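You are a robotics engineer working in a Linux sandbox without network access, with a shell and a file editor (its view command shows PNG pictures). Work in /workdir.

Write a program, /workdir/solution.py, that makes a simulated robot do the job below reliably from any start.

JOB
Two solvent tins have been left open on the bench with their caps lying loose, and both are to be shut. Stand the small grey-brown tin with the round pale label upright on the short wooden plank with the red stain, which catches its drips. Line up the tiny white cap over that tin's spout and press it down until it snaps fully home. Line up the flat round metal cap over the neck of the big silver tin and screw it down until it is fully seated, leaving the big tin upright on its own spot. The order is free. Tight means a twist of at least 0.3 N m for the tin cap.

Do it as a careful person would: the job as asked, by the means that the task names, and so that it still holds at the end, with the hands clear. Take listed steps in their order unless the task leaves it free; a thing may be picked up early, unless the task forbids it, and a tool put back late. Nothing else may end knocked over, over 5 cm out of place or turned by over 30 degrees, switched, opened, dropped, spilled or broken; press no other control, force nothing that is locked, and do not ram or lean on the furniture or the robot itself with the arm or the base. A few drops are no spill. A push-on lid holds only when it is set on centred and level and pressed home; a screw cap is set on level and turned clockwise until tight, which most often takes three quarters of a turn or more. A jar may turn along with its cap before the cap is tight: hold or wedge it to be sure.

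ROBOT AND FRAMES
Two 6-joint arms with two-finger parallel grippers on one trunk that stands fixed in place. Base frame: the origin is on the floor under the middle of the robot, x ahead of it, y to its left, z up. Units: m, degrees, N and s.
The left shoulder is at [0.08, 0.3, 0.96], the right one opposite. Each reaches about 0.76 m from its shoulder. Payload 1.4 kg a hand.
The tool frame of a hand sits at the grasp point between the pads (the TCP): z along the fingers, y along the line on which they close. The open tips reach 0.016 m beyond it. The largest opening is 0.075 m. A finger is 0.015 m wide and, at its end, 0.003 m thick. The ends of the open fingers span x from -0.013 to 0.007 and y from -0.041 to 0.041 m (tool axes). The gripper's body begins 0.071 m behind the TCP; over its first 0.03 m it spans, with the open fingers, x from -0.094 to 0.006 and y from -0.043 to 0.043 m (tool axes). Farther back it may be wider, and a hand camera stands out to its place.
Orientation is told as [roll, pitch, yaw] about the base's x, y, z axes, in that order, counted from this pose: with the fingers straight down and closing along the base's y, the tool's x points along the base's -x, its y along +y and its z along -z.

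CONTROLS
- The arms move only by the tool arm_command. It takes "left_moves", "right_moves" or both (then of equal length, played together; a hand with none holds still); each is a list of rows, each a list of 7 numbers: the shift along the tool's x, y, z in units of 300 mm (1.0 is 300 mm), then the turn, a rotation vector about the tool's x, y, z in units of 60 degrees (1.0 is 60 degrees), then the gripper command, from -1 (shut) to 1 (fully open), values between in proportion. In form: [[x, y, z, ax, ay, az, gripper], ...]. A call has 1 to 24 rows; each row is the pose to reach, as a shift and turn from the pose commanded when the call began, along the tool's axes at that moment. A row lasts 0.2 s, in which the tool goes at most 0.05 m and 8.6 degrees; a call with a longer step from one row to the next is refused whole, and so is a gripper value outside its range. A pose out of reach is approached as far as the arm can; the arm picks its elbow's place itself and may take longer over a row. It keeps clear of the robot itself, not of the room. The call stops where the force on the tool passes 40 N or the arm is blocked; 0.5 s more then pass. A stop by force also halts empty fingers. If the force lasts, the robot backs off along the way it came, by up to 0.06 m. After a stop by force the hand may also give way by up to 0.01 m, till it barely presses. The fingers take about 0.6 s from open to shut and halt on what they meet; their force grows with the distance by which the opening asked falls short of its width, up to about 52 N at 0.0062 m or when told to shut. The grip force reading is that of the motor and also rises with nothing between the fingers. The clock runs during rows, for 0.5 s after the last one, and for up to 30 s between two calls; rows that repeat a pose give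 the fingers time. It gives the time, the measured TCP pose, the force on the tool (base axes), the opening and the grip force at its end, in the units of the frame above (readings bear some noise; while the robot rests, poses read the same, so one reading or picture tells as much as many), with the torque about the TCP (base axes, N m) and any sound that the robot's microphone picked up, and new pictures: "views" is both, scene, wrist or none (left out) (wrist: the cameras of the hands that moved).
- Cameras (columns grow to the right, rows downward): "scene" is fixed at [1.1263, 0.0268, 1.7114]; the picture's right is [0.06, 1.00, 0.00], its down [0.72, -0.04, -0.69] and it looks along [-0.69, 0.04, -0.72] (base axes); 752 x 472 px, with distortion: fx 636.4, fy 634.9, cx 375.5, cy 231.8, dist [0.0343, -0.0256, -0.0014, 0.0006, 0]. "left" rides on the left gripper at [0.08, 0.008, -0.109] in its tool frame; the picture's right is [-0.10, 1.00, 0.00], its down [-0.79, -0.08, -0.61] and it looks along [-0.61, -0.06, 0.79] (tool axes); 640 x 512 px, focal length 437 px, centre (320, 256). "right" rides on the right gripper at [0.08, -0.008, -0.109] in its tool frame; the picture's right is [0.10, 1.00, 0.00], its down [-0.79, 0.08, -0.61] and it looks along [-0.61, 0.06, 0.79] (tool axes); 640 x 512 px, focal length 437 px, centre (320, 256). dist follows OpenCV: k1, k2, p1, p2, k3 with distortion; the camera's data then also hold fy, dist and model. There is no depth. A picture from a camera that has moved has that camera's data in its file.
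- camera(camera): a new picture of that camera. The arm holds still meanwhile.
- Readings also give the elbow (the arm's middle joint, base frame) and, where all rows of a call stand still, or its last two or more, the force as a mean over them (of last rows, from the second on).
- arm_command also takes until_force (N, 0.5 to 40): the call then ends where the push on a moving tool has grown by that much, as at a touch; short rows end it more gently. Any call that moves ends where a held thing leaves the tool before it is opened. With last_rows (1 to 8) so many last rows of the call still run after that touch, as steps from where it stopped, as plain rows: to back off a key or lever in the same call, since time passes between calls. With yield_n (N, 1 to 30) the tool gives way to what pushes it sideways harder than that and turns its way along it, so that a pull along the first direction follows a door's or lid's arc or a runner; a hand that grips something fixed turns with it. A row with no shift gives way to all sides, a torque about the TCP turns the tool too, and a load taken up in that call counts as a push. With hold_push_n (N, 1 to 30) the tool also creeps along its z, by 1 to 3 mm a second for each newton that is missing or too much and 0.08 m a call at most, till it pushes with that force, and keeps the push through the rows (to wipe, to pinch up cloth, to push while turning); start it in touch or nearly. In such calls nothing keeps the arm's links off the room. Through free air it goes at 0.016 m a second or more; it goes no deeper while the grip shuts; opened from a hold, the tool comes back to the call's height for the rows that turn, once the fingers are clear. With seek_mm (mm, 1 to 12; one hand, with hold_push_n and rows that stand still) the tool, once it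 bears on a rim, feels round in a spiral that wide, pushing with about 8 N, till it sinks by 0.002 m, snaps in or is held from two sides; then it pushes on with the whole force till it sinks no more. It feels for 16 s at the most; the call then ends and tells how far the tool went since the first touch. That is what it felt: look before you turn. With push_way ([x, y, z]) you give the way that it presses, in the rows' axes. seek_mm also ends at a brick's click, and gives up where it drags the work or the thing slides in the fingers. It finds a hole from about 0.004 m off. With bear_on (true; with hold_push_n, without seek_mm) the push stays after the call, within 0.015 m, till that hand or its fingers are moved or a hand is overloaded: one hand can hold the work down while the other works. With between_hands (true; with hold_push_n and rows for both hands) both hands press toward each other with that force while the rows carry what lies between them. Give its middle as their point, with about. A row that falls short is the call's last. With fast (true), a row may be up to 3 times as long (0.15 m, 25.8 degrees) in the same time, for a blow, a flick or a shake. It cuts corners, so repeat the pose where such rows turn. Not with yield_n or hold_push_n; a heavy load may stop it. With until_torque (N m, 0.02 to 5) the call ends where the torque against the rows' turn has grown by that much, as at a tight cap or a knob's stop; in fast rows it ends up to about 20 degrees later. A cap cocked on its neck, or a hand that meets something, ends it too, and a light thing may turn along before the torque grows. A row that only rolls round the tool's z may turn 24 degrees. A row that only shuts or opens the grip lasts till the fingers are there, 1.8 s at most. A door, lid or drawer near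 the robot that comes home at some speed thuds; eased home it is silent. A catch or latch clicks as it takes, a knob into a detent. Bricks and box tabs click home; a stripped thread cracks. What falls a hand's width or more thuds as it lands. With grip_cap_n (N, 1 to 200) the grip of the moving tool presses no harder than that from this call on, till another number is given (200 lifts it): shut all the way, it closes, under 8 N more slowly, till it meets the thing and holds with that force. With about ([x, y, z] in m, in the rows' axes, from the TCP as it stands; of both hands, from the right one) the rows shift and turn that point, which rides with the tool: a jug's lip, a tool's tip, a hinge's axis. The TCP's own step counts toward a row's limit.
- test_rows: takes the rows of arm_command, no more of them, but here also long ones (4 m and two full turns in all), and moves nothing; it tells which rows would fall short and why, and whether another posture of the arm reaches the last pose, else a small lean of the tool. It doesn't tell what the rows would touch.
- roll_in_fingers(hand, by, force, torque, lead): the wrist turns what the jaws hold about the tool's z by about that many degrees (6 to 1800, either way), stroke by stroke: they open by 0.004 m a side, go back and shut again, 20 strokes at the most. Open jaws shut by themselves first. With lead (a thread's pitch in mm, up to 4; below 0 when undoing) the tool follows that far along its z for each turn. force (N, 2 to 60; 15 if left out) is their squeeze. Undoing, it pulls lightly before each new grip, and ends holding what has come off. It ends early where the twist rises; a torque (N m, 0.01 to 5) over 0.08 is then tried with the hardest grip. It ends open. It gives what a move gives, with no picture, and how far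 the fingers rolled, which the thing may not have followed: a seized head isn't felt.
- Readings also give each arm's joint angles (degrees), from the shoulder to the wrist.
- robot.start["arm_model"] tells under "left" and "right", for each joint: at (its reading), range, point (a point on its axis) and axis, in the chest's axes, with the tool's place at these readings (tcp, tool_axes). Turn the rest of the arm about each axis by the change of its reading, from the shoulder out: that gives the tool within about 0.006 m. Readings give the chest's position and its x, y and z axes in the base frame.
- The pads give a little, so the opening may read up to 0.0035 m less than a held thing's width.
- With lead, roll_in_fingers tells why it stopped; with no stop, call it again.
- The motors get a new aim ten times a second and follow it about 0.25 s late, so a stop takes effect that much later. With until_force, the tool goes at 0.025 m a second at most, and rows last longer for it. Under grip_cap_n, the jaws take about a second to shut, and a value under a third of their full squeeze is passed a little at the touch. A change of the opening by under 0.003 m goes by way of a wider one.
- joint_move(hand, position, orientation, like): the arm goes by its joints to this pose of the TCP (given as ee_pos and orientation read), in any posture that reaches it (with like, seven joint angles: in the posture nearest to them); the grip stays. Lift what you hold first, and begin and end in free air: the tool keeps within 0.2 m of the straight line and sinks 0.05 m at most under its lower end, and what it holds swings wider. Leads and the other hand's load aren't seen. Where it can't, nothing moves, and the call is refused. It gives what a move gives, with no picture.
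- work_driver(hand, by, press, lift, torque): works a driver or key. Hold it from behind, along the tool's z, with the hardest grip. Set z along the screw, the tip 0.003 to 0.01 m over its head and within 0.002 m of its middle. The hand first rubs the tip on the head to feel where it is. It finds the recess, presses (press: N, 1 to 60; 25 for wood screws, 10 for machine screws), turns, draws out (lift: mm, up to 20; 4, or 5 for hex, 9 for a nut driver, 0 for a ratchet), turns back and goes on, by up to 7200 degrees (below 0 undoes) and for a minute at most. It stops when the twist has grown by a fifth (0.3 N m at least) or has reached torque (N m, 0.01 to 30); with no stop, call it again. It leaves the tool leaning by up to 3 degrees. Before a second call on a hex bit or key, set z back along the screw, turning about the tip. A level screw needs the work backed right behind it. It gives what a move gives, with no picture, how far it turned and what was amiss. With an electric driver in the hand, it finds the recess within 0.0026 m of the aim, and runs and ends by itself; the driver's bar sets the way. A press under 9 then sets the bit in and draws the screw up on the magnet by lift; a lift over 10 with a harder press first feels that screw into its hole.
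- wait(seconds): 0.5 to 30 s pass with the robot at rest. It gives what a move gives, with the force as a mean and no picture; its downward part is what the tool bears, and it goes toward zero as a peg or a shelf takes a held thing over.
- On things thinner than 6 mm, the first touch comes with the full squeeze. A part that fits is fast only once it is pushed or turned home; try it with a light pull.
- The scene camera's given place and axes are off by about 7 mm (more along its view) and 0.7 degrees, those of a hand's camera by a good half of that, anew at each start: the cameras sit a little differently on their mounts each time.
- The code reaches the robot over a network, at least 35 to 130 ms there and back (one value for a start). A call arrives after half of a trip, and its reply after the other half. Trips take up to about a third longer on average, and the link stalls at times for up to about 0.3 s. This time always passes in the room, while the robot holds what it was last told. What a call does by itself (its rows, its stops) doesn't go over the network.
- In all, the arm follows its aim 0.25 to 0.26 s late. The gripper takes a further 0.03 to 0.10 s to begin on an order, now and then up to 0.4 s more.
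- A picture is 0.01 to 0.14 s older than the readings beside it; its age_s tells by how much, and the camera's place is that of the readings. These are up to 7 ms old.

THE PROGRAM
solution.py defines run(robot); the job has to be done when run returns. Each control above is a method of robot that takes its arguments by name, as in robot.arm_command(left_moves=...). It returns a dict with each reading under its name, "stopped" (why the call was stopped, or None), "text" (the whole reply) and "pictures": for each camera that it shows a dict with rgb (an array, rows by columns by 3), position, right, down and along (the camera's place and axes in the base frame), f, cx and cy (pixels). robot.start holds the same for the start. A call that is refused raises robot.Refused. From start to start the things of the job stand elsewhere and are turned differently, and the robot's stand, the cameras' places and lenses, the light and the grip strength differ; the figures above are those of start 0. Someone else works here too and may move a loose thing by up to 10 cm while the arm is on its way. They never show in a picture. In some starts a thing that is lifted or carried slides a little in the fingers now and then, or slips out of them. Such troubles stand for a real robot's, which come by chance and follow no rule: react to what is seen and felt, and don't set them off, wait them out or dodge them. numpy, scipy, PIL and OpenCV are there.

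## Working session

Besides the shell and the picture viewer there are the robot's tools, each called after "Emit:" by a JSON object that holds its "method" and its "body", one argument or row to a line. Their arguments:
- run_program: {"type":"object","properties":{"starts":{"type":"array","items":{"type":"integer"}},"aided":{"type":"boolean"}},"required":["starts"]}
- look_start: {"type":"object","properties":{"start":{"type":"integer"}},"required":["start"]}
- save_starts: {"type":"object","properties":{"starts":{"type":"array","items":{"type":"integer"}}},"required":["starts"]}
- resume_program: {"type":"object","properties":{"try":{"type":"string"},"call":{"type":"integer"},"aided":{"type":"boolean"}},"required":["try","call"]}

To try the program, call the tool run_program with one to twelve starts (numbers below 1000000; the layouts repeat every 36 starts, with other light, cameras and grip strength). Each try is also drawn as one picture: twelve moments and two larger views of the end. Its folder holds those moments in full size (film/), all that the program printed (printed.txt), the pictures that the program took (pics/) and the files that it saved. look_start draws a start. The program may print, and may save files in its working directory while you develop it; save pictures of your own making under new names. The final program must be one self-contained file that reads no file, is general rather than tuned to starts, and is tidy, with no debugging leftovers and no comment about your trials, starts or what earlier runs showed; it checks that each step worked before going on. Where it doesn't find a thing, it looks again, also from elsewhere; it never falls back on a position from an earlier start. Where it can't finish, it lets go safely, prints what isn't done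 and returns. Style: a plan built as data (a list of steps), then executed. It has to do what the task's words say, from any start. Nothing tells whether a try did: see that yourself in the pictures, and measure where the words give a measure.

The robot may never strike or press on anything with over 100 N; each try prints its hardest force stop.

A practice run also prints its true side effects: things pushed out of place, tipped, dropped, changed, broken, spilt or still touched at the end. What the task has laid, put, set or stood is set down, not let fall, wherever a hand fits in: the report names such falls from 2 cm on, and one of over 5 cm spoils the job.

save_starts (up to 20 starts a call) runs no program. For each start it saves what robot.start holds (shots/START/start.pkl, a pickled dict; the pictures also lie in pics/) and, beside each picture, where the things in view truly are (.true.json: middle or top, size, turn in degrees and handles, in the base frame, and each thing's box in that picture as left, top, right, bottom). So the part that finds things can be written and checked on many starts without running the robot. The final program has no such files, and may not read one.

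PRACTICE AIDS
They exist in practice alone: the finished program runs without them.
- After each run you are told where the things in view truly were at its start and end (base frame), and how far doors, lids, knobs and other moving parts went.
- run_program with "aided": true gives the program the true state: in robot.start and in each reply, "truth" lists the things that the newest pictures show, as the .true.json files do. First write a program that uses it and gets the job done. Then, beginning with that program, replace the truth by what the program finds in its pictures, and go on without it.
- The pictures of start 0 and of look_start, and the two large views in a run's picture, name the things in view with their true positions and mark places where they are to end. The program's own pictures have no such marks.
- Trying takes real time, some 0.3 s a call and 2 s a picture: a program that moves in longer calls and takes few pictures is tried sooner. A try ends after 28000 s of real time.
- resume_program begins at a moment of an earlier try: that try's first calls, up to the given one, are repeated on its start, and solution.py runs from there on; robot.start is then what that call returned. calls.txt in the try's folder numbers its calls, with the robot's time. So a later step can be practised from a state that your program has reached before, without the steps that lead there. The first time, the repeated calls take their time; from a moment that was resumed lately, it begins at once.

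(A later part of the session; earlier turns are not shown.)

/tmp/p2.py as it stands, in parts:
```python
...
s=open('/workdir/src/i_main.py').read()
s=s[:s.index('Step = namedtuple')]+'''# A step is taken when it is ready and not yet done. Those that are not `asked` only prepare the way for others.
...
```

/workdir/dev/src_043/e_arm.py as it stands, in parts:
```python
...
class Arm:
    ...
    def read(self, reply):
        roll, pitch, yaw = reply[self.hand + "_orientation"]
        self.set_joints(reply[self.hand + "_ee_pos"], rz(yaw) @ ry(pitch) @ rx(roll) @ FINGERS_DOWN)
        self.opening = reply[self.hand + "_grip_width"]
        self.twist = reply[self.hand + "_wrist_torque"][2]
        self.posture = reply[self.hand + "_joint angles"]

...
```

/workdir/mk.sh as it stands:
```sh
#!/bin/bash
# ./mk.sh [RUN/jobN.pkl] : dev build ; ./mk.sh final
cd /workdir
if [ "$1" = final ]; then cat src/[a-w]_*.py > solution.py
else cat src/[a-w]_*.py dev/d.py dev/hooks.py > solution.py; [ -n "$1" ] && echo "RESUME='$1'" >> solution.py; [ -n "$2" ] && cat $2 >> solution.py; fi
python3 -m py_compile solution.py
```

Emit:
{"method": "run_program", "body": {
  "starts": [300024,300135,300246,300357,300468,300579,300690,300801,300912,301023,301134,301245],
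  "aided": false
}}

```text
start 300024: the program ran to its end; ended at 620 s after 393 calls; force stops 0; side effects: none; picture: runs/044_start300024/film.png
truly, at the start (base frame, m): naphtha tin middle [0.62, 0.08, 0.962], turned -90.0 degrees; finish test plank middle [0.666, 0.246, 0.91], turned -102.0 degrees; thinner tin middle [0.64, -0.12, 0.993], turned -90.0 degrees; spout cap middle [0.57, 0.15, 0.908], turned -90.0 degrees; tin cap middle [0.58, -0.02, 0.906], turned -90.0 degrees; nine volt battery middle [0.81, 0.235, 0.924], turned -90.0 degrees; spare pickup middle [0.83, 0.3, 0.908], turned -82.0 degrees; grimy bridge cover middle [0.825, 0.4, 0.908], turned -78.0 degrees
truly, at the end (base frame, m): naphtha tin middle [0.67, 0.246, 0.982], turned -95.0 degrees; finish test plank middle [0.666, 0.246, 0.91], turned -102.0 degrees; thinner tin middle [0.637, -0.117, 0.993], turned -90.0 degrees; tin cap middle [0.636, -0.142, 1.083], turned -30.0 degrees; spout cap middle [0.67, 0.246, 1.04], turned -101.0 degrees
truly, parts that move: cleaner start button slides from 0 (shut) to 3 (open) mm: -0 at the start, -0 to -0 on the way, -0 at the end; heat dial turns from 0 (shut) to 240 (open) degrees: 0 at the start, 0 to 0 on the way, 0 at the end; meter dial turns from 0 (shut) to 100 (open) degrees: 0 at the start, 0 to 0 on the way, 0 at the end

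start 300135: the program ran to its end; ended at 631 s after 386 calls; force stops 0; side effects: none; picture: runs/044_start300135/film.png
truly, at the start (base frame, m): naphtha tin middle [0.62, -0.02, 0.962], turned -90.0 degrees; finish test plank middle [0.614, 0.222, 0.91], turned 56.0 degrees; thinner tin middle [0.64, -0.22, 0.993], turned -90.0 degrees; tin cap middle [0.58, -0.12, 0.906], turned -90.0 degrees; grimy bridge cover middle [0.825, 0.3, 0.908], turned -78.0 degrees; solder spool middle [0.82, -0.23, 0.917], turned -150.0 degrees; spare pickup middle [0.83, 0.2, 0.908], turned -82.0 degrees; nine volt battery middle [0.81, 0.135, 0.924], turned -90.0 degrees
truly, at the end (base frame, m): naphtha tin middle [0.612, 0.223, 0.982], turned -98.0 degrees; finish test plank middle [0.614, 0.222, 0.91], turned 56.0 degrees; thinner tin middle [0.638, -0.219, 0.993], turned -88.0 degrees; spout cap middle [0.612, 0.223, 1.04], turned -110.0 degrees; tin cap middle [0.639, -0.244, 1.083], turned 14.0 degrees
truly, parts that move: cleaner start button slides from 0 (shut) to 3 (open) mm: -0 at the start, -0 to -0 on the way, -0 at the end; heat dial turns from 0 (shut) to 240 (open) degrees: 0 at the start, 0 to 0 on the way, 0 at the end

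start 300246: the program ran to its end; ended at 641 s after 396 calls; force stops 0; side effects: none; picture: runs/044_start300246/film.png
truly, at the start (base frame, m): naphtha tin middle [0.62, 0.03, 0.962], turned -90.0 degrees; finish test plank middle [0.689, 0.244, 0.91], turned 132.0 degrees; thinner tin middle [0.64, -0.17, 0.993], turned -90.0 degrees; spout cap middle [0.57, 0.1, 0.908], turned -90.0 degrees; tin cap middle [0.58, -0.07, 0.906], turned -90.0 degrees; nine volt battery middle [0.81, 0.185, 0.924], turned -90.0 degrees; grimy bridge cover middle [0.825, 0.35, 0.908], turned -78.0 degrees; spare pickup middle [0.83, 0.25, 0.908], turned -82.0 degrees; solder spool middle [0.82, -0.18, 0.917], turned -150.0 degrees
truly, at the end (base frame, m): naphtha tin middle [0.69, 0.251, 0.982], turned -96.0 degrees; finish test plank middle [0.689, 0.244, 0.91], turned 132.0 degrees; thinner tin middle [0.641, -0.17, 0.993], turned -89.0 degrees; tin cap middle [0.641, -0.195, 1.083], turned -16.0 degrees; spout cap middle [0.69, 0.251, 1.04], turned -102.0 degrees
truly, parts that move: cleaner start button slides from 0 (shut) to 3 (open) mm: -0 at the start, -0 to -0 on the way, -0 at the end; heat dial turns from 0 (shut) to 240 (open) degrees: 0 at the start, 0 to 0 on the way, 0 at the end; meter dial turns from 0 (shut) to 100 (open) degrees: 0 at the start, 0 to 0 on the way, 0 at the end
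Trouble with 'bring the big tin within reach of both hands': a move was stopped: stopped in row 1 (right hand): the held thing left the tool; the commanded pose is now the measured one.

start 300357: the program ran to its end; ended at 606 s after 392 calls; force stops 0; side effects: none; picture: runs/044_start300357/film.png
truly, at the start (base frame, m): naphtha tin middle [0.67, 0.08, 0.962], turned -90.0 degrees; finish test plank middle [0.747, 0.302, 0.91], turned -121.0 degrees; thinner tin middle [0.69, -0.12, 0.993], turned -90.0 degrees; spout cap middle [0.62, 0.15, 0.908], turned -90.0 degrees; tin cap middle [0.63, -0.02, 0.906], turned -90.0 degrees
truly, at the end (base frame, m): naphtha tin middle [0.748, 0.303, 0.982], turned -88.0 degrees; finish test plank middle [0.747, 0.302, 0.91], turned -121.0 degrees; thinner tin middle [0.692, -0.117, 0.993], turned -89.0 degrees; tin cap middle [0.693, -0.142, 1.083], turned -13.0 degrees; spout cap middle [0.748, 0.303, 1.04], turned -97.0 degrees
truly, parts that move: meter dial turns from 0 (shut) to 100 (open) degrees: 0 at the start, 0 to 0 on the way, 0 at the end; ultrasonic cleaner lid turns from 0 (shut) to 98 (open) degrees: -0 at the start, -0 to -0 on the way, -0 at the end; heat dial turns from 0 (shut) to 240 (open) degrees: 0 at the start, 0 to 0 on the way, 0 at the end

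start 300468: the program ran to its end; ended at 551 s after 354 calls; force stops 0; side effects: none; picture: runs/044_start300468/film.png
truly, at the start (base frame, m): naphtha tin middle [0.52, -0.07, 0.962], turned -90.0 degrees; finish test plank middle [0.553, 0.228, 0.91], turned -61.0 degrees; thinner tin middle [0.54, -0.27, 0.993], turned -90.0 degrees; tin cap middle [0.48, -0.17, 0.906], turned -90.0 degrees; spout cap middle [0.47, 0.0, 0.908], turned -90.0 degrees; solder spool middle [0.72, -0.28, 0.917], turned -150.0 degrees; grimy bridge cover middle [0.725, 0.25, 0.908], turned -78.0 degrees; wiring block middle [0.73, -0.185, 0.916], turned -90.0 degrees
truly, at the end (base frame, m): naphtha tin middle [0.553, 0.228, 0.982], turned -97.0 degrees; finish test plank middle [0.553, 0.228, 0.91], turned -61.0 degrees; thinner tin middle [0.538, -0.271, 0.993], turned -88.0 degrees; tin cap middle [0.539, -0.296, 1.083], turned -31.0 degrees; spout cap middle [0.553, 0.228, 1.04], turned -110.0 degrees
truly, parts that move: cleaner start button slides from 0 (shut) to 3 (open) mm: -0 at the start, -0 to -0 on the way, -0 at the end; heat dial turns from 0 (shut) to 240 (open) degrees: 0 at the start, 0 to 0 on the way, 0 at the end; meter dial turns from 0 (shut) to 100 (open) degrees: 0 at the start, 0 to 0 on the way, 0 at the end

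start 300579: the program ran to its end; ended at 585 s after 353 calls; force stops 0; side effects: none; picture: runs/044_start300579/film.png
truly, at the start (base frame, m): naphtha tin middle [0.62, 0.08, 0.962], turned -90.0 degrees; finish test plank middle [0.662, 0.373, 0.91], turned 50.0 degrees; thinner tin middle [0.64, -0.12, 0.993], turned -90.0 degrees; spout cap middle [0.57, 0.15, 0.908], turned -90.0 degrees; tin cap middle [0.58, -0.02, 0.906], turned -90.0 degrees; nine volt battery middle [0.81, 0.235, 0.924], turned -90.0 degrees; spare pickup middle [0.83, 0.3, 0.908], turned -82.0 degrees; grimy bridge cover middle [0.825, 0.4, 0.908], turned -78.0 degrees
truly, at the end (base frame, m): naphtha tin middle [0.663, 0.373, 0.982], turned -82.0 degrees; finish test plank middle [0.662, 0.373, 0.91], turned 50.0 degrees; thinner tin middle [0.639, -0.116, 0.993], turned -90.0 degrees; spout cap middle [0.663, 0.373, 1.04], turned -89.0 degrees; tin cap middle [0.639, -0.141, 1.083], turned -10.0 degrees
truly, parts that move: meter dial turns from 0 (shut) to 100 (open) degrees: 0 at the start, 0 to 0 on the way, 0 at the end; ultrasonic cleaner lid turns from 0 (shut) to 98 (open) degrees: -0 at the start, -0 to -0 on the way, -0 at the end; heat dial turns from 0 (shut) to 240 (open) degrees: 0 at the start, 0 to 0 on the way, 0 at the end

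start 300690: the program ran to its end; ended at 558 s after 352 calls; force stops 0; side effects: none; picture: runs/044_start300690/film.png
truly, at the start (base frame, m): naphtha tin middle [0.57, 0.03, 0.962], turned -90.0 degrees; finish test plank middle [0.531, 0.286, 0.91], turned 159.0 degrees; thinner tin middle [0.59, -0.17, 0.993], turned -90.0 degrees; spout cap middle [0.52, 0.1, 0.908], turned -90.0 degrees; tin cap middle [0.53, -0.07, 0.906], turned -90.0 degrees; nine volt battery middle [0.76, 0.185, 0.924], turned -90.0 degrees; grimy bridge cover middle [0.775, 0.35, 0.908], turned -78.0 degrees; spare pickup middle [0.78, 0.25, 0.908], turned -82.0 degrees; solder spool middle [0.77, -0.18, 0.917], turned -150.0 degrees; iron cord middle [0.805, -0.379, 0.906]; nine volt battery middle [0.82, 0.185, 0.924], turned -80.0 degrees; wiring block middle [0.78, -0.085, 0.916], turned -90.0 degrees; parts dish middle [0.8, 0.5, 0.921], turned -90.0 degrees
truly, at the end (base frame, m): naphtha tin middle [0.537, 0.286, 0.982], turned -91.0 degrees; finish test plank middle [0.531, 0.286, 0.91], turned 159.0 degrees; thinner tin middle [0.589, -0.173, 0.993], turned -84.0 degrees; spout cap middle [0.537, 0.286, 1.04], turned -95.0 degrees; tin cap middle [0.592, -0.198, 1.083], turned 20.0 degrees
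truly, parts that move: cleaner start button slides from 0 (shut) to 3 (open) mm: -0 at the start, -0 to -0 on the way, -0 at the end; heat dial turns from 0 (shut) to 240 (open) degrees: 0 at the start, 0 to 0 on the way, 0 at the end; meter dial turns from 0 (shut) to 100 (open) degrees: 0 at the start, 0 to 0 on the way, 0 at the end
Trouble with 'screw the metal cap tight': the fingers missed the metal cap.

start 300801: the program ran to its end; ended at 468 s after 308 calls; force stops 0; side effects: none; picture: runs/044_start300801/film.png
truly, at the start (base frame, m): naphtha tin middle [0.57, -0.02, 0.962], turned -90.0 degrees; finish test plank middle [0.584, 0.213, 0.91], turned -19.0 degrees; thinner tin middle [0.59, -0.22, 0.993], turned -90.0 degrees; tin cap middle [0.53, -0.12, 0.906], turned -90.0 degrees; spout cap middle [0.52, 0.05, 0.908], turned -90.0 degrees; grimy bridge cover middle [0.775, 0.3, 0.908], turned -78.0 degrees; solder spool middle [0.77, -0.23, 0.917], turned -150.0 degrees; spare pickup middle [0.78, 0.2, 0.908], turned -82.0 degrees; nine volt battery middle [0.76, 0.135, 0.924], turned -90.0 degrees; wiring block middle [0.78, -0.135, 0.916], turned -90.0 degrees; iron cord middle [0.805, -0.429, 0.906]; parts dish middle [0.8, 0.45, 0.921], turned -90.0 degrees
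truly, at the end (base frame, m): naphtha tin middle [0.59, 0.211, 0.982], turned -100.0 degrees; finish test plank middle [0.584, 0.213, 0.91], turned -19.0 degrees; thinner tin middle [0.583, -0.222, 0.993], turned -85.0 degrees; tin cap middle [0.586, -0.247, 1.083], turned 6.0 degrees; spout cap middle [0.59, 0.211, 1.04], turned -79.0 degrees
truly, parts that move: cleaner start button slides from 0 (shut) to 3 (open) mm: -0 at the start, -0 to -0 on the way, -0 at the end; meter dial turns from 0 (shut) to 100 (open) degrees: 0 at the start, 0 to 0 on the way, 0 at the end

start 300912: the program ran to its end; ended at 556 s after 343 calls; force stops 0; side effects: none; picture: runs/044_start300912/film.png
truly, at the start (base frame, m): naphtha tin middle [0.57, -0.02, 0.962], turned -90.0 degrees; finish test plank middle [0.538, 0.249, 0.91], turned -29.0 degrees; thinner tin middle [0.59, -0.22, 0.993], turned -90.0 degrees; tin cap middle [0.53, -0.12, 0.906], turned -90.0 degrees; spout cap middle [0.52, 0.05, 0.908], turned -90.0 degrees; solder spool middle [0.77, -0.23, 0.917], turned -150.0 degrees; wiring block middle [0.78, -0.135, 0.916], turned -90.0 degrees; iron cord middle [0.805, -0.429, 0.906]
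truly, at the end (base frame, m): naphtha tin middle [0.545, 0.25, 0.982], turned -96.0 degrees; finish test plank middle [0.538, 0.249, 0.91], turned -29.0 degrees; thinner tin middle [0.591, -0.223, 0.993], turned -89.0 degrees; spout cap middle [0.545, 0.25, 1.04], turned -75.0 degrees; tin cap middle [0.591, -0.248, 1.083], turned 15.0 degrees
truly, parts that move: meter dial turns from 0 (shut) to 100 (open) degrees: 0 at the start, 0 to 0 on the way, 0 at the end; cleaner start button slides from 0 (shut) to 3 (open) mm: -0 at the start, -0 to -0 on the way, -0 at the end; heat dial turns from 0 (shut) to 240 (open) degrees: 0 at the start, 0 to 0 on the way, 0 at the end

start 301023: the program ran to its end; ended at 459 s after 299 calls; force stops 0; side effects: none; picture: runs/044_start301023/film.png
truly, at the start (base frame, m): naphtha tin middle [0.52, 0.03, 0.962], turned -90.0 degrees; finish test plank middle [0.466, 0.175, 0.91], turned 176.0 degrees; thinner tin middle [0.54, -0.17, 0.993], turned -90.0 degrees; spout cap middle [0.47, 0.1, 0.908], turned -90.0 degrees; tin cap middle [0.48, -0.07, 0.906], turned -90.0 degrees; solder spool middle [0.72, -0.18, 0.917], turned -150.0 degrees
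truly, at the end (base frame, m): naphtha tin middle [0.468, 0.176, 0.982], turned -107.0 degrees; finish test plank middle [0.466, 0.175, 0.91], turned 176.0 degrees; thinner tin middle [0.54, -0.17, 0.993], turned -90.0 degrees; spout cap middle [0.468, 0.176, 1.04], turned -111.0 degrees; tin cap middle [0.54, -0.196, 1.083], turned -12.0 degrees
truly, parts that move: cleaner start button slides from 0 (shut) to 3 (open) mm: -0 at the start, -0 to -0 on the way, -0 at the end; heat dial turns from 0 (shut) to 240 (open) degrees: 0 at the start, 0 to 0 on the way, 0 at the end; meter dial turns from 0 (shut) to 100 (open) degrees: 0 at the start, 0 to 0 on the way, 0 at the end

start 301134: the program ran to its end; ended at 569 s after 376 calls; force stops 0; side effects: none; picture: runs/044_start301134/film.png
truly, at the start (base frame, m): naphtha tin middle [0.57, -0.02, 0.962], turned -90.0 degrees; finish test plank middle [0.546, 0.213, 0.91], turned 148.0 degrees; thinner tin middle [0.59, -0.22, 0.993], turned -90.0 degrees; tin cap middle [0.53, -0.12, 0.906], turned -90.0 degrees; spout cap middle [0.52, 0.05, 0.908], turned -90.0 degrees; solder spool middle [0.77, -0.23, 0.917], turned -150.0 degrees; spare pickup middle [0.78, 0.2, 0.908], turned -82.0 degrees; nine volt battery middle [0.76, 0.135, 0.924], turned -90.0 degrees; wiring block middle [0.78, -0.135, 0.916], turned -90.0 degrees; iron cord middle [0.805, -0.429, 0.906]
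truly, at the end (base frame, m): naphtha tin middle [0.55, 0.212, 0.982], turned -101.0 degrees; finish test plank middle [0.546, 0.213, 0.91], turned 148.0 degrees; thinner tin middle [0.588, -0.219, 0.993], turned -90.0 degrees; spout cap middle [0.55, 0.212, 1.04], turned -110.0 degrees; tin cap middle [0.588, -0.244, 1.083], turned -9.0 degrees
truly, parts that move: cleaner start button slides from 0 (shut) to 3 (open) mm: -0 at the start, -0 to -0 on the way, -0 at the end; heat dial turns from 0 (shut) to 240 (open) degrees: 0 at the start, 0 to 0 on the way, 0 at the end; meter dial turns from 0 (shut) to 100 (open) degrees: 0 at the start, 0 to 0 on the way, 0 at the end

start 301245: the program ran to its end; ended at 589 s after 365 calls; force stops 0; side effects: none; picture: runs/044_start301245/film.png
truly, at the start (base frame, m): naphtha tin middle [0.62, 0.08, 0.962], turned -90.0 degrees; finish test plank middle [0.589, 0.314, 0.91], turned -106.0 degrees; thinner tin middle [0.64, -0.12, 0.993], turned -90.0 degrees; spout cap middle [0.57, 0.15, 0.908], turned -90.0 degrees; tin cap middle [0.58, -0.02, 0.906], turned -90.0 degrees; nine volt battery middle [0.81, 0.235, 0.924], turned -90.0 degrees; spare pickup middle [0.83, 0.3, 0.908], turned -82.0 degrees; grimy bridge cover middle [0.825, 0.4, 0.908], turned -78.0 degrees
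truly, at the end (base frame, m): naphtha tin middle [0.591, 0.316, 0.982], turned -89.0 degrees; finish test plank middle [0.589, 0.314, 0.91], turned -106.0 degrees; thinner tin middle [0.635, -0.119, 0.993], turned -91.0 degrees; spout cap middle [0.591, 0.316, 1.04], turned -96.0 degrees; tin cap middle [0.635, -0.144, 1.083], turned -26.0 degrees
truly, parts that move: cleaner start button slides from 0 (shut) to 3 (open) mm: -0 at the start, -0 to -0 on the way, -0 at the end; heat dial turns from 0 (shut) to 240 (open) degrees: 0 at the start, 0 to 0 on the way, 0 at the end
```

```bash
cd /workdir; ls runs/044_start300690 | head; ls runs/044_start300690/pics | wc -l; cat runs/044_start300690/printed.txt; sed -n '200,300p' runs/044_start300690/calls.txt | cut -c1-170
```

```text
calls.txt
film
film.png
pics
printed.txt
solution.py
236
Trouble with 'screw the metal cap tight': the fingers missed the metal cap.
200 327.4 s camera
201 330.5 s arm_command
202 330.6 s camera
203 330.9 s camera
204 334.2 s arm_command
205 334.3 s camera
206 334.6 s camera
207 340.0 s arm_command
208 340.1 s camera
209 340.4 s camera
210 343.2 s arm_command
211 343.4 s camera
212 343.6 s camera
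213 348.3 s arm_command
214 352.3 s arm_command
215 357.9 s arm_command
216 358.7 s arm_command
217 358.8 s camera
218 360.0 s arm_command
219 360.2 s camera
220 362.1 s arm_command
221 364.2 s arm_command
222 365.9 s arm_command
223 370.0 s arm_command
224 370.1 s camera
225 371.3 s arm_command
226 371.5 s camera
227 373.2 s arm_command
228 374.9 s arm_command
229 376.1 s arm_command
230 377.3 s arm_command
231 378.6 s arm_command
232 379.8 s arm_command
233 381.0 s arm_command
234 382.3 s arm_command
235 383.6 s arm_command
236 384.6 s arm_command
237 385.7 s arm_command
238 390.0 s arm_command
239 390.1 s camera
240 391.1 s arm_command
241 392.8 s arm_command
242 394.2 s arm_command
243 395.4 s arm_command
244 396.7 s arm_command
245 397.9 s arm_command
246 399.1 s arm_command
247 400.5 s arm_command
248 401.7 s arm_command
249 402.7 s arm_command
250 403.8 s arm_command
251 408.1 s arm_command
252 408.1 s camera
253 409.1 s arm_command
254 410.8 s arm_command
255 412.0 s arm_command
256 413.2 s arm_command
257 414.4 s arm_command
258 415.7 s arm_command
259 416.9 s arm_command
260 418.1 s arm_command
261 419.4 s arm_command
262 420.4 s arm_command
263 421.4 s arm_command
264 425.7 s arm_command
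265 425.8 s camera
266 426.8 s arm_command
267 428.6 s arm_command
268 429.4 s arm_command
269 430.4 s arm_command
270 432.5 s arm_command
271 433.3 s arm_command
272 434.3 s arm_command
273 436.4 s arm_command
274 442.0 s arm_command
275 442.8 s arm_command
276 443.7 s joint_move
277 444.5 s arm_command
278 448.6 s arm_command
279 449.4 s joint_move
280 450.6 s arm_command
281 452.9 s arm_command
282 453.0 s camera
283 453.2 s camera
284 456.3 s arm_command
285 456.4 s camera
286 456.8 s camera
287 460.0 s arm_command
288 460.1 s camera
289 460.4 s camera
290 465.8 s arm_command
291 465.9 s camera
292 466.2 s camera
293 469.0 s arm_command
294 469.1 s camera
295 469.4 s camera
296 474.0 s arm_command
297 477.9 s arm_command
298 483.4 s arm_command
299 484.3 s arm_command
300 484.4 s camera
```

View /workdir/runs/044_start300690/film.png

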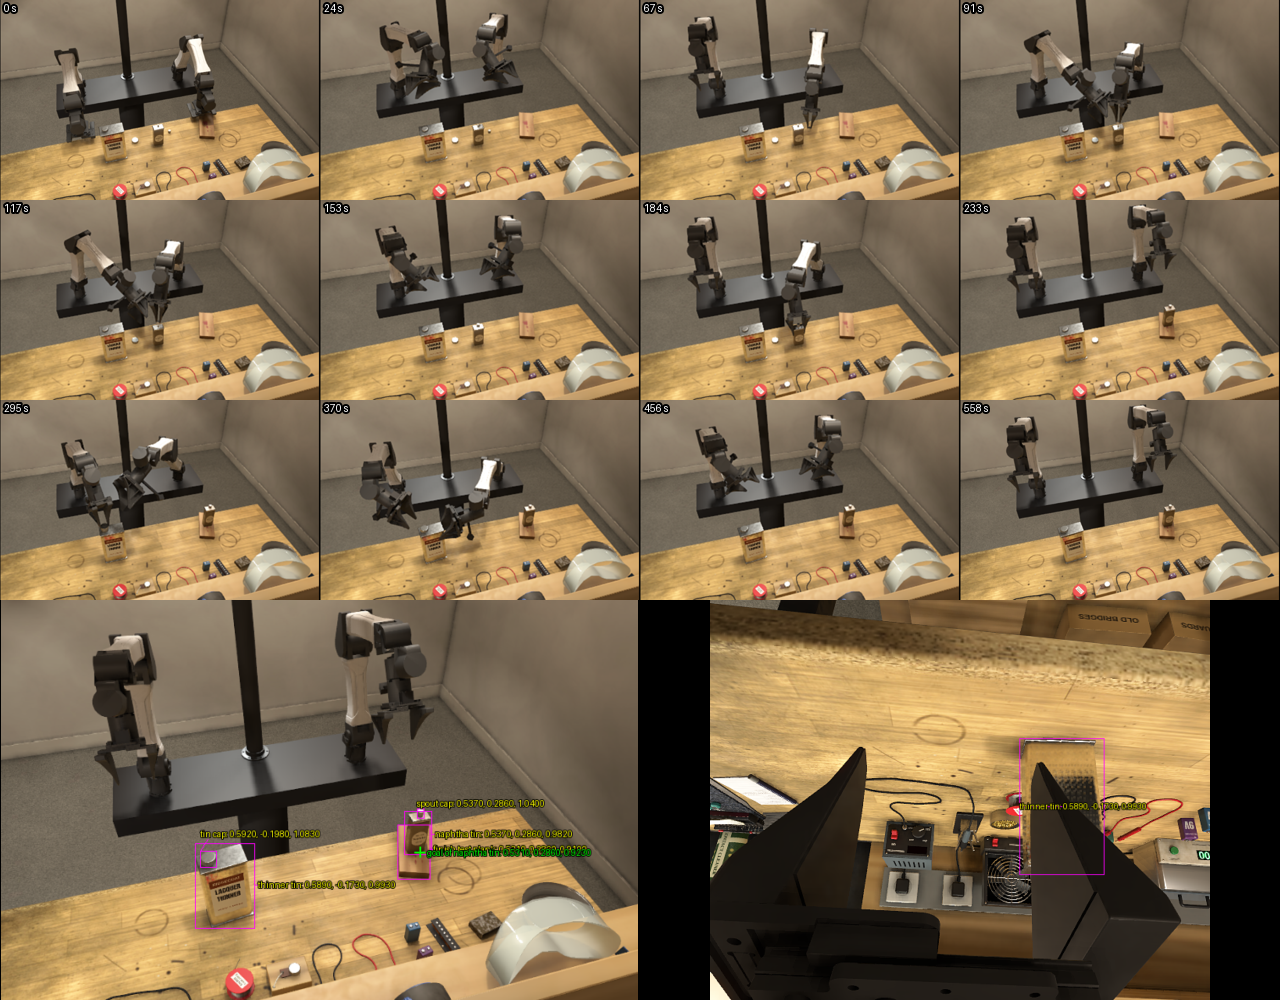

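```bash
cd /workdir && cat > solution.py <<'EOF'
def run(robot):
    print(robot.start["text"][:1500])
    from PIL import Image
    for c in ("right","left"):
        Image.fromarray(robot.camera(camera=c)["pictures"][c]["rgb"]).save("my_"+c+".png")
EOF
ls runs/044_start300690/pics | grep -E "^(22|23|25|26)" | grep png; grep -h "grasp metal cap" runs/0[34]*/log.txt | awk '{print $5}' | sort | uniq -c
```

```text
231_left.png
232_right.png
235_left.png
236_right.png
238_left.png
239_right.png
251_left.png
253_left.png
259_right.png
261_right.png
      1 0.0291
      2 0.0292
     12 0.0293
     31 0.0294
     40 0.0295
     72 0.0296
     87 0.0297
     77 0.0298
     40 0.0299
     17 0.03
     10 0.0301
      4 0.0302
```

Emit:
{"method": "resume_program", "body": {
  "try": "044_start300690",
  "call": 267,
  "aided": true
}}

```text
start 300690: the program ran to its end; ended at 430 s after 2 calls; force stops 0; side effects: thinner tin is still touched; thinner tin/cap is still touched; picture: runs/045_start300690/film.png
truly, at the start (base frame, m): naphtha tin middle [0.57, 0.03, 0.962], turned -90.0 degrees; finish test plank middle [0.531, 0.286, 0.91], turned 159.0 degrees; thinner tin middle [0.59, -0.17, 0.993], turned -90.0 degrees; spout cap middle [0.52, 0.1, 0.908], turned -90.0 degrees; tin cap middle [0.53, -0.07, 0.906], turned -90.0 degrees; nine volt battery middle [0.76, 0.185, 0.924], turned -90.0 degrees; grimy bridge cover middle [0.775, 0.35, 0.908], turned -78.0 degrees; spare pickup middle [0.78, 0.25, 0.908], turned -82.0 degrees; solder spool middle [0.77, -0.18, 0.917], turned -150.0 degrees; iron cord middle [0.805, -0.379, 0.906]; nine volt battery middle [0.82, 0.185, 0.924], turned -80.0 degrees; wiring block middle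 [0.78, -0.085, 0.916], turned -90.0 degrees; parts dish middle [0.8, 0.5, 0.921], turned -90.0 degrees
truly, at the end (base frame, m): naphtha tin middle [0.537, 0.286, 0.982], turned -91.0 degrees; finish test plank middle [0.531, 0.286, 0.91], turned 159.0 degrees; thinner tin middle [0.59, -0.172, 0.993], turned -83.0 degrees; tin cap middle [0.594, -0.197, 1.084], turned 72.0 degrees; solder spool middle [0.77, -0.18, 0.917], turned -150.0 degrees; wiring block middle [0.78, -0.085, 0.916], turned -90.0 degrees; black probe lead middle [0.805, -0.002, 0.903]; iron cord middle [0.805, -0.379, 0.906]; red probe lead middle [0.803, 0.095, 0.903]; nine volt battery middle [0.76, 0.185, 0.924], turned -90.0 degrees; nine volt battery middle [0.82, 0.185, 0.924], turned -80.0 degrees; spout cap middle [0.537, 0.286, 1.04], turned -96.0 degrees; meter dial middle [0.982, 0.04, 0.946], turned to 0.0 degrees (shut 0.0, open 100.0)
truly, parts that move: meter dial turns from 0 (shut) to 100 (open) degrees: 0 at the start, 0 to 0 on the way, 0 at the end
t: 429.7
left_ee_pos: [0.5687, -0.1304, 1.0538]
left_orientation: [11.0, -88.4, -94.7]
left_contact_force: [-1.5, 1.1, 0.1]
left_mean force: [-1.25, 1.24, 0.83]
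left_wrist_torque: [0.04, 0.01, 0.04]
left_grip_width: 0.0524
left_grip_force: 30.9
left_joint angles: [28.5, 53.5, 0.0, 52.8, -13.5, 34.9, -2.6]
left_elbow: [0.2629, 0.1888, 1.113]
right_ee_pos: [0.5884, -0.2002, 1.1058]
right_orientation: [-4.9, -61.5, 62.5]
right_contact_force: [0.3, -1.2, -0.4]
right_mean force: [0.12, -0.15, -0.58]
right_wrist_torque: [0.01, 0.06, 0.03]
right_grip_width: 0.0001
right_grip_force: 39.2
right_joint angles: [-0.5, 36.3, 0.0, 43.3, 55.6, 42.1, -39.4]
right_elbow: [0.2382, -0.3025, 1.173]
right joints allow a turn about the tool's z of: [160.0, -80.0]
chest position: [-0.0, 0.0001, 0.9597]
chest axes: [[1.0, 0.0, 0.0001], [0.0, 1.0, 0.0], [-0.0001, 0.0, 1.0]]
```

```bash
cd /workdir && ./mk.sh final; ls runs/045_start300690; ls runs/044_start300690/pics | grep png | tail -50 | tr '\n' ' '; cat runs/045_start300690/calls.txt | tail -3
```

```text
calls.txt
film
film.png
my_left.png
my_right.png
pics
printed.txt
solution.py
201_left.png 202_right.png 203_left.png 206_right.png 207_left.png 211_right.png 212_left.png 215_right.png 216_left.png 231_left.png 232_right.png 235_left.png 236_right.png 238_left.png 239_right.png 241_left.png 242_right.png 244_left.png 245_right.png 251_left.png 253_left.png 259_right.png 261_right.png 275_right.png 288_right.png 302_right.png 320_left.png 321_right.png 324_left.png 325_right.png 327_left.png 328_right.png 330_left.png 331_right.png 333_left.png 334_right.png 340_left.png 342_left.png 347_right.png 349_right.png 380_left.png 381_right.png 383_left.png 384_right.png 386_left.png 387_right.png 389_left.png 390_right.png 392_left.png 393_right.png 267 429.7 s arm_command
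268 429.9 s camera
269 430.1 s camera
```

```bash
cd /workdir && python3 - <<'EOF'
import cv2,numpy as np
fs=['runs/044_start300690/pics/%s_right.png'%n for n in ('261','275','288','302')]+['runs/045_start300690/my_right.png','runs/045_start300690/my_left.png']
ims=[cv2.imread(f)[::-1,::-1] for f in fs]
cv2.imwrite('/tmp/a.png',np.vstack([np.hstack(ims[:3]),np.hstack(ims[3:])]))
EOF
```

```text
(no output)
```

View /tmp/a.png

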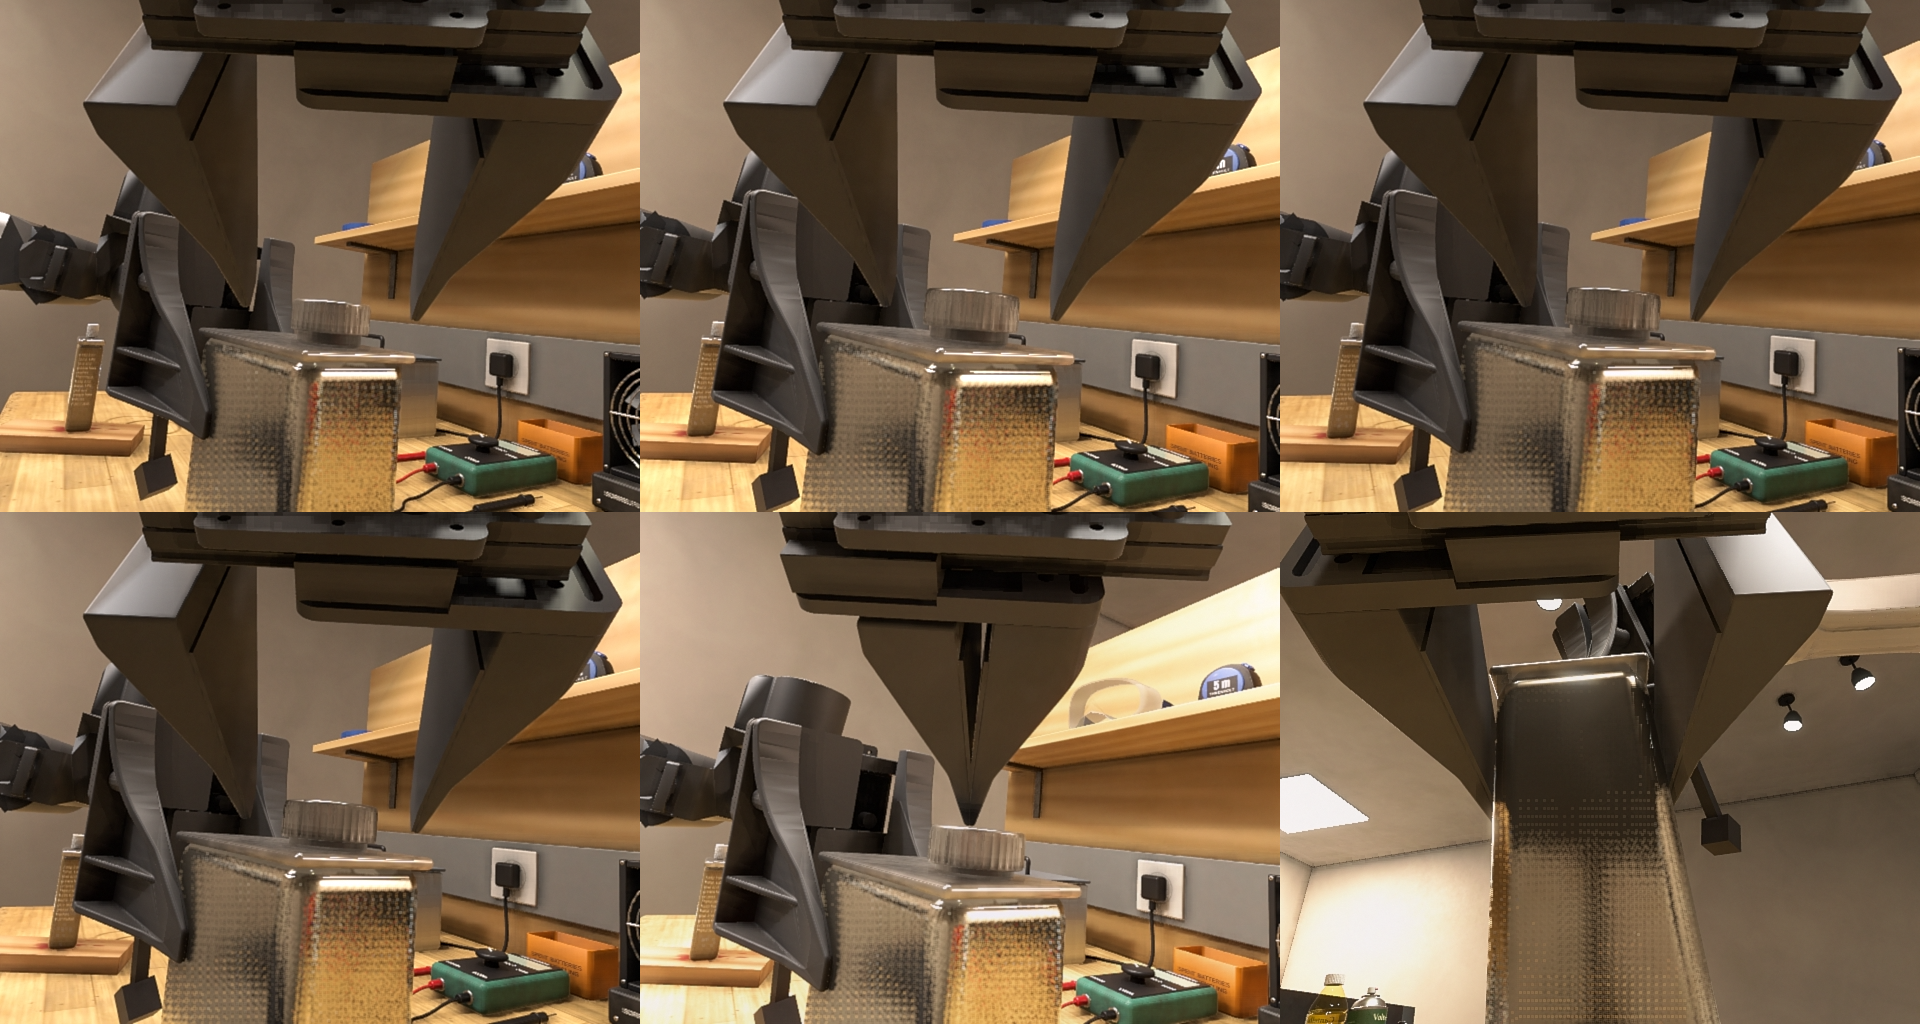

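```bash
cd /workdir && ./mk.sh && python3 - <<'EOF'
import glob,re,numpy as np
rows=[]
for run in sorted(glob.glob('runs/03[2467]_*')+glob.glob('runs/043_*')):
    L=open(run+'/log.txt').read()
    i=L.find('STEP screw')
    if i<0: continue
    before=L[:i]; f=re.findall(r'FOUND.*',before)[-1]
    cap=re.search(r'metal cap \[([^\]]*)\] \S+ s(\S+)',f); tin=re.search(r'big tin \[([^\]]*)\]',f); b=float(re.search(r'bench (\S+)',f)[1])
    seg=L[i:]; j=seg.find('FOUND'); seg=seg[:j]
    ms=[(float(m[1].split()[1]),float(m[2])) for m in re.finditer(r'match r \d+ metal cap \[([^\]]*)\] s(\S+)',seg)]
    dz=[float(m[1].split()[2]) for m in re.finditer(r'grasp metal cap .* dp \[([^\]]*)\]',seg)]
    cz=float(cap[1].split()[2].rstrip('.')); tz=float(tin[1].split()[2].rstrip('.'))
    print(run[5:].replace('start',''),f"b{b*1000:.0f} tin{tz-b*1000:+.0f} cap{cz-tz:.0f} s{cap[2][:4]}",' '.join(f'{a:+.1f}/{s:.1f}' for a,s in ms),'dz',np.round(np.mean(dz),1))
EOF
```

```text
032_1083 b896 tin-0 cap180 s0.54 -0.6/0.6 -0.3/0.6 -1.3/0.5 -1.8/0.5 -2.7/0.5 -3.0/0.5 dz -1.1
032_123466 b896 tin-1 cap180 s0.50 -0.2/0.6 -0.6/0.6 -1.3/0.7 -2.0/0.5 -1.9/0.5 -1.5/0.2 dz -0.9
032_2216 b898 tin-0 cap180 s0.49 -0.6/0.4 -0.8/0.4 -1.7/0.4 -2.1/0.4 -2.8/0.3 dz -0.5
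032_40541 b901 tin+0 cap180 s0.50 -0.7/0.5 -0.5/0.5 -2.0/0.5 -2.0/0.5 -2.7/0.4 -2.7/0.3 dz 0.3
032_468 b897 tin-0 cap180 s0.52 -1.4/0.4 -1.1/0.5 -0.6/0.5 -1.1/0.4 -0.5/0.5 -2.3/0.4 dz -1.7
032_477 b898 tin+0 cap179 s0.52 -1.9/0.5 -1.2/0.6 -1.6/0.4 -2.2/0.5 +0.4/0.3 -0.2/0.3 dz -0.0
032_499 b896 tin-0 cap180 s0.53 +0.0/0.5 -0.4/0.4 -1.8/0.5 -1.7/0.5 -1.1/0.4 -2.2/0.3 dz -0.4
032_503 b898 tin-1 cap180 s0.47 -0.5/0.5 -0.7/0.4 -1.5/0.6 -2.1/0.5 -2.0/0.4 -3.0/0.3 dz 0.5
032_517 b899 tin+0 cap180 s0.50 -0.3/0.5 -0.6/0.5 -1.3/0.5 -2.1/0.4 -2.7/0.4 dz 0.0
032_5530 b898 tin-1 cap181 s0.50 -0.6/0.6 -0.5/0.5 -1.3/0.5 -1.7/0.5 -2.4/0.5 -2.7/0.4 dz -1.6
032_654321 b900 tin+0 cap180 s0.51 -0.6/0.5 -0.7/0.5 -1.1/0.5 -1.6/0.5 -2.2/0.5 -2.7/0.5 dz 0.7
032_77558 b900 tin-0 cap180 s0.56 -1.1/0.6 -0.5/0.6 -1.9/0.6 -2.6/0.6 -1.7/0.5 -2.6/0.4 dz -0.3
034_1001 b903 tin-1 cap180 s0.48 -1.4/0.4 -1.4/0.5 -1.6/0.5 -1.9/0.5 -3.0/0.4 -1.2/0.3 dz -1.4
034_10064 b898 tin-1 cap180 s0.48 -0.8/0.5 -0.5/0.5 -1.7/0.4 -2.4/0.3 -2.3/0.3 dz -1.3
034_11071 b898 tin-1 cap181 s0.47 -0.3/0.5 -0.2/0.6 -1.6/0.5 -1.8/0.6 -1.9/0.5 -2.4/0.5 dz -1.0
034_12078 b899 tin+0 cap180 s0.50 -0.3/0.4 -0.4/0.5 -1.2/0.4 -2.2/0.4 -2.7/0.3 dz -0.7
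034_2008 b898 tin-0 cap180 s0.50 -1.0/0.5 -1.2/0.5 -1.4/0.4 -2.1/0.5 -1.7/0.4 -2.9/0.4 dz -0.9
034_3015 b897 tin+0 cap180 s0.48 -1.1/0.6 -0.8/0.5 -1.6/0.5 -2.5/0.6 -2.7/0.5 dz -1.0
034_4022 b897 tin+0 cap180 s0.53 -0.5/0.6 -0.2/0.5 -1.3/0.6 -1.6/0.5 -2.2/0.5 dz -0.5
034_5029 b897 tin-1 cap180 s0.47 -1.4/0.6 -1.6/0.6 -2.5/0.6 -3.2/0.6 -0.6/0.3 +0.2/0.3 dz -0.5
034_6036 b897 tin-0 cap180 s0.52 -0.2/0.6 -0.2/0.5 -0.9/0.5 -1.4/0.6 -1.7/0.6 -1.6/0.6 -2.3/0.4 dz -0.5
034_7043 b897 tin-1 cap181 s0.52 -0.6/0.6 -0.7/0.5 -1.5/0.5 -1.9/0.4 -2.0/0.4 dz -0.8
034_8050 b896 tin-0 cap180 s0.47 -0.3/0.4 -0.3/0.5 -0.8/0.4 -1.5/0.5 -1.6/0.4 -2.4/0.3 dz -1.4
034_9057 b899 tin-0 cap180 s0.45 -0.4/0.5 -0.6/0.4 -1.3/0.4 -1.9/0.4 -2.2/0.4 dz -0.6
036_20016 b898 tin+0 cap180 s0.53 -0.9/0.5 -0.8/0.5 -0.6/0.4 -1.7/0.5 -1.8/0.5 -2.0/0.5 dz -1.0
036_20019 b896 tin+0 cap180 s0.50 +0.0/0.5 -0.2/0.7 -0.8/0.6 -1.4/0.6 -1.4/0.5 -1.8/0.5 dz -1.2
036_20022 b896 tin+0 cap180 s0.48 -1.2/0.4 -0.9/0.5 -1.1/0.6 -1.3/0.6 -2.2/0.6 -2.4/0.6 dz -1.7
036_20025 b899 tin-0 cap180 s0.51 -1.4/0.5 -1.9/0.5 -1.6/0.4 -2.6/0.4 +1.0/0.3 +0.7/0.3 dz -0.4
036_20028 b896 tin-1 cap181 s0.53 +0.0/0.6 +0.1/0.6 -0.4/0.5 -0.2/0.6 -1.1/0.6 -1.8/0.7 -2.1/0.6 dz 0.4
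036_20031 b900 tin-1 cap180 s0.52 -0.5/0.5 -1.0/0.5 -2.0/0.7 -2.7/0.5 -3.0/0.5 -1.9/0.4 -1.4/0.3 dz -0.7
036_20034 b900 tin-0 cap180 s0.51 -0.4/0.5 -0.5/0.6 -1.8/0.4 -2.4/0.4 -2.7/0.3 dz -0.9
036_20037 b900 tin-0 cap181 s0.46 -0.1/0.5 -0.6/0.5 -2.1/0.6 -2.1/0.6 -2.2/0.5 -2.8/0.4 dz -0.2
036_20040 b897 tin-0 cap180 s0.48 -0.4/0.5 -0.4/0.5 -1.2/0.6 -1.2/0.6 -1.4/0.5 -2.1/0.5 dz -0.2
036_20043 b896 tin+0 cap180 s0.53 -0.2/0.5 -0.6/0.6 -1.6/0.7 -2.2/0.6 -2.5/0.5 dz -0.8
036_20046 b902 tin-0 cap180 s0.48 -0.2/0.6 +0.9/0.5 -0.3/0.3 +1.4/0.6 -0.4/0.6 -0.2/0.7 dz -0.5
036_20049 b898 tin+0 cap179 s0.50 -1.0/0.5 -1.5/0.5 -1.5/0.6 -2.4/0.7 -2.8/0.6 -0.7/0.3 dz -1.7
037_20017 b898 tin+0 cap180 s0.50 -0.2/0.5 -0.9/0.7 -1.5/0.6 -2.2/0.6 -2.5/0.5 -2.2/0.5 dz -1.2
037_20020 b897 tin-1 cap180 s0.55 -0.5/0.6 -1.5/0.6 -1.9/0.5 -0.9/0.5 -1.9/0.4 -2.0/0.4 dz -1.2
037_20023 b898 tin-1 cap180 s0.50 -0.7/0.5 -1.5/0.6 -2.2/0.6 -2.5/0.5 -2.6/0.4 dz -1.2
037_20026 b897 tin-1 cap180 s0.47 -0.3/0.7 -0.5/0.6 -1.3/0.6 -1.4/0.6 -1.8/0.5 -1.6/0.5 -2.1/0.4 -2.7/0.3 dz -1.5
037_20029 b899 tin-0 cap179 s0.44 +0.5/0.5 +0.9/0.4 +0.9/0.3 -2.1/0.4 -1.0/0.4 dz -1.6
037_20032 b898 tin-0 cap180 s0.50 -0.8/0.6 -0.9/0.6 -1.6/0.4 -2.3/0.5 -2.8/0.4 dz -0.0
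037_20035 b898 tin+0 cap180 s0.45 -0.8/0.5 -0.8/0.4 -1.6/0.5 -1.5/0.5 -2.7/0.4 -2.8/0.5 dz -1.2
037_20038 b897 tin+0 cap180 s0.45 -0.9/0.5 -1.5/0.5 -1.5/0.4 -2.0/0.5 -2.0/0.5 -1.7/0.3 dz -1.2
037_20041 b896 tin-0 cap180 s0.46 -0.4/0.4 +0.1/0.3 -0.9/0.4 -1.2/0.5 -2.8/0.3 -2.4/0.3 dz -0.5
037_20044 b898 tin-1 cap181 s0.50 -0.9/0.5 -0.9/0.4 -1.3/0.4 -0.3/0.4 -1.4/0.5 -1.3/0.4 dz -2.8
037_20047 b896 tin-0 cap181 s0.57 -0.5/0.5 -0.6/0.6 -1.8/0.6 -1.5/0.6 -2.3/0.5 -3.1/0.4 dz -2.8
037_20050 b899 tin+0 cap180 s0.45 -0.8/0.4 -0.7/0.5 -2.2/0.5 -2.8/0.3 -2.4/0.3 dz 0.1
043_20018 b900 tin-0 cap180 s0.46 -0.4/0.6 +0.5/0.6 -0.4/0.7 -1.0/0.6 -1.8/0.6 -2.4/0.5 dz -0.7
043_20021 b901 tin+0 cap180 s0.52 -1.1/0.6 -1.0/0.6 -1.9/0.6 -2.4/0.6 -2.4/0.4 -2.9/0.3 dz -2.2
043_20024 b899 tin-0 cap180 s0.53 -0.3/0.6 -0.5/0.6 -1.3/0.5 -2.2/0.5 -3.0/0.5 dz -0.7
043_20027 b898 tin-0 cap180 s0.50 -0.8/0.6 -0.9/0.6 -1.0/0.5 -2.5/0.5 -2.5/0.5 -3.2/0.3 dz -0.4
043_20030 b900 tin-0 cap181 s0.47 -0.8/0.6 -0.8/0.6 -0.9/0.5 -1.9/0.6 -2.1/0.5 -2.8/0.3 dz -0.3
043_20033 b894 tin-2 cap181 s0.50 -1.6/0.6 -1.5/0.5 -3.0/0.6 -2.9/0.5 -2.2/0.4 -2.2/0.4 dz -1.7
043_20036 b899 tin-1 cap180 s0.46 -0.6/0.5 -0.6/0.5 -1.5/0.4 -2.0/0.4 -2.8/0.3 dz -0.3
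043_20039 b898 tin+0 cap180 s0.47 -0.2/0.5 -0.6/0.6 -1.7/0.6 -2.4/0.5 -2.6/0.5 dz -0.2
043_20042 b897 tin+0 cap180 s0.49 -0.3/0.5 -0.3/0.5 -1.2/0.6 -1.8/0.6 -2.8/0.5 dz 0.3
043_20045 b902 tin-1 cap180 s0.47 -0.9/0.5 -0.5/0.5 -1.3/0.5 -1.6/0.4 -2.8/0.5 -2.8/0.5 dz -1.5
043_20048 b898 tin-0 cap180 s0.47 -1.1/0.4 -2.2/0.5 -2.2/0.5 -2.4/0.5 -1.6/0.4 -1.1/0.4 dz -1.9
043_20051 b898 tin-1 cap180 s0.48 -0.5/0.6 -0.4/0.6 -1.0/0.7 -2.1/0.5 -2.1/0.5 -2.9/0.5 dz -0.9
```

Emit:
{"method": "run_program", "body": {
  "starts": [300690],
  "aided": true
}}

```text
start 300690: the program ran to its end; ended at 470 s after 301 calls; force stops 0; side effects: none; picture: runs/046_start300690/film.png
truly, at the start (base frame, m): naphtha tin middle [0.57, 0.03, 0.962], turned -90.0 degrees; finish test plank middle [0.531, 0.286, 0.91], turned 159.0 degrees; thinner tin middle [0.59, -0.17, 0.993], turned -90.0 degrees; spout cap middle [0.52, 0.1, 0.908], turned -90.0 degrees; tin cap middle [0.53, -0.07, 0.906], turned -90.0 degrees; nine volt battery middle [0.76, 0.185, 0.924], turned -90.0 degrees; grimy bridge cover middle [0.775, 0.35, 0.908], turned -78.0 degrees; spare pickup middle [0.78, 0.25, 0.908], turned -82.0 degrees; solder spool middle [0.77, -0.18, 0.917], turned -150.0 degrees; iron cord middle [0.805, -0.379, 0.906]; nine volt battery middle [0.82, 0.185, 0.924], turned -80.0 degrees; wiring block middle [0.78, -0.085, 0.916], turned -90.0 degrees; parts dish middle [0.8, 0.5, 0.921], turned -90.0 degrees
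truly, at the end (base frame, m): naphtha tin middle [0.537, 0.287, 0.982], turned -91.0 degrees; finish test plank middle [0.531, 0.286, 0.91], turned 159.0 degrees; thinner tin middle [0.589, -0.173, 0.993], turned -84.0 degrees; spout cap middle [0.537, 0.287, 1.04], turned -97.0 degrees; tin cap middle [0.591, -0.198, 1.083], turned 15.0 degrees
truly, parts that move: cleaner start button slides from 0 (shut) to 3 (open) mm: -0 at the start, -0 to -0 on the way, -0 at the end; heat dial turns from 0 (shut) to 240 (open) degrees: 0 at the start, 0 to 0 on the way, 0 at the end; meter dial turns from 0 (shut) to 100 (open) degrees: 0 at the start, 0 to 0 on the way, 0 at the end
```

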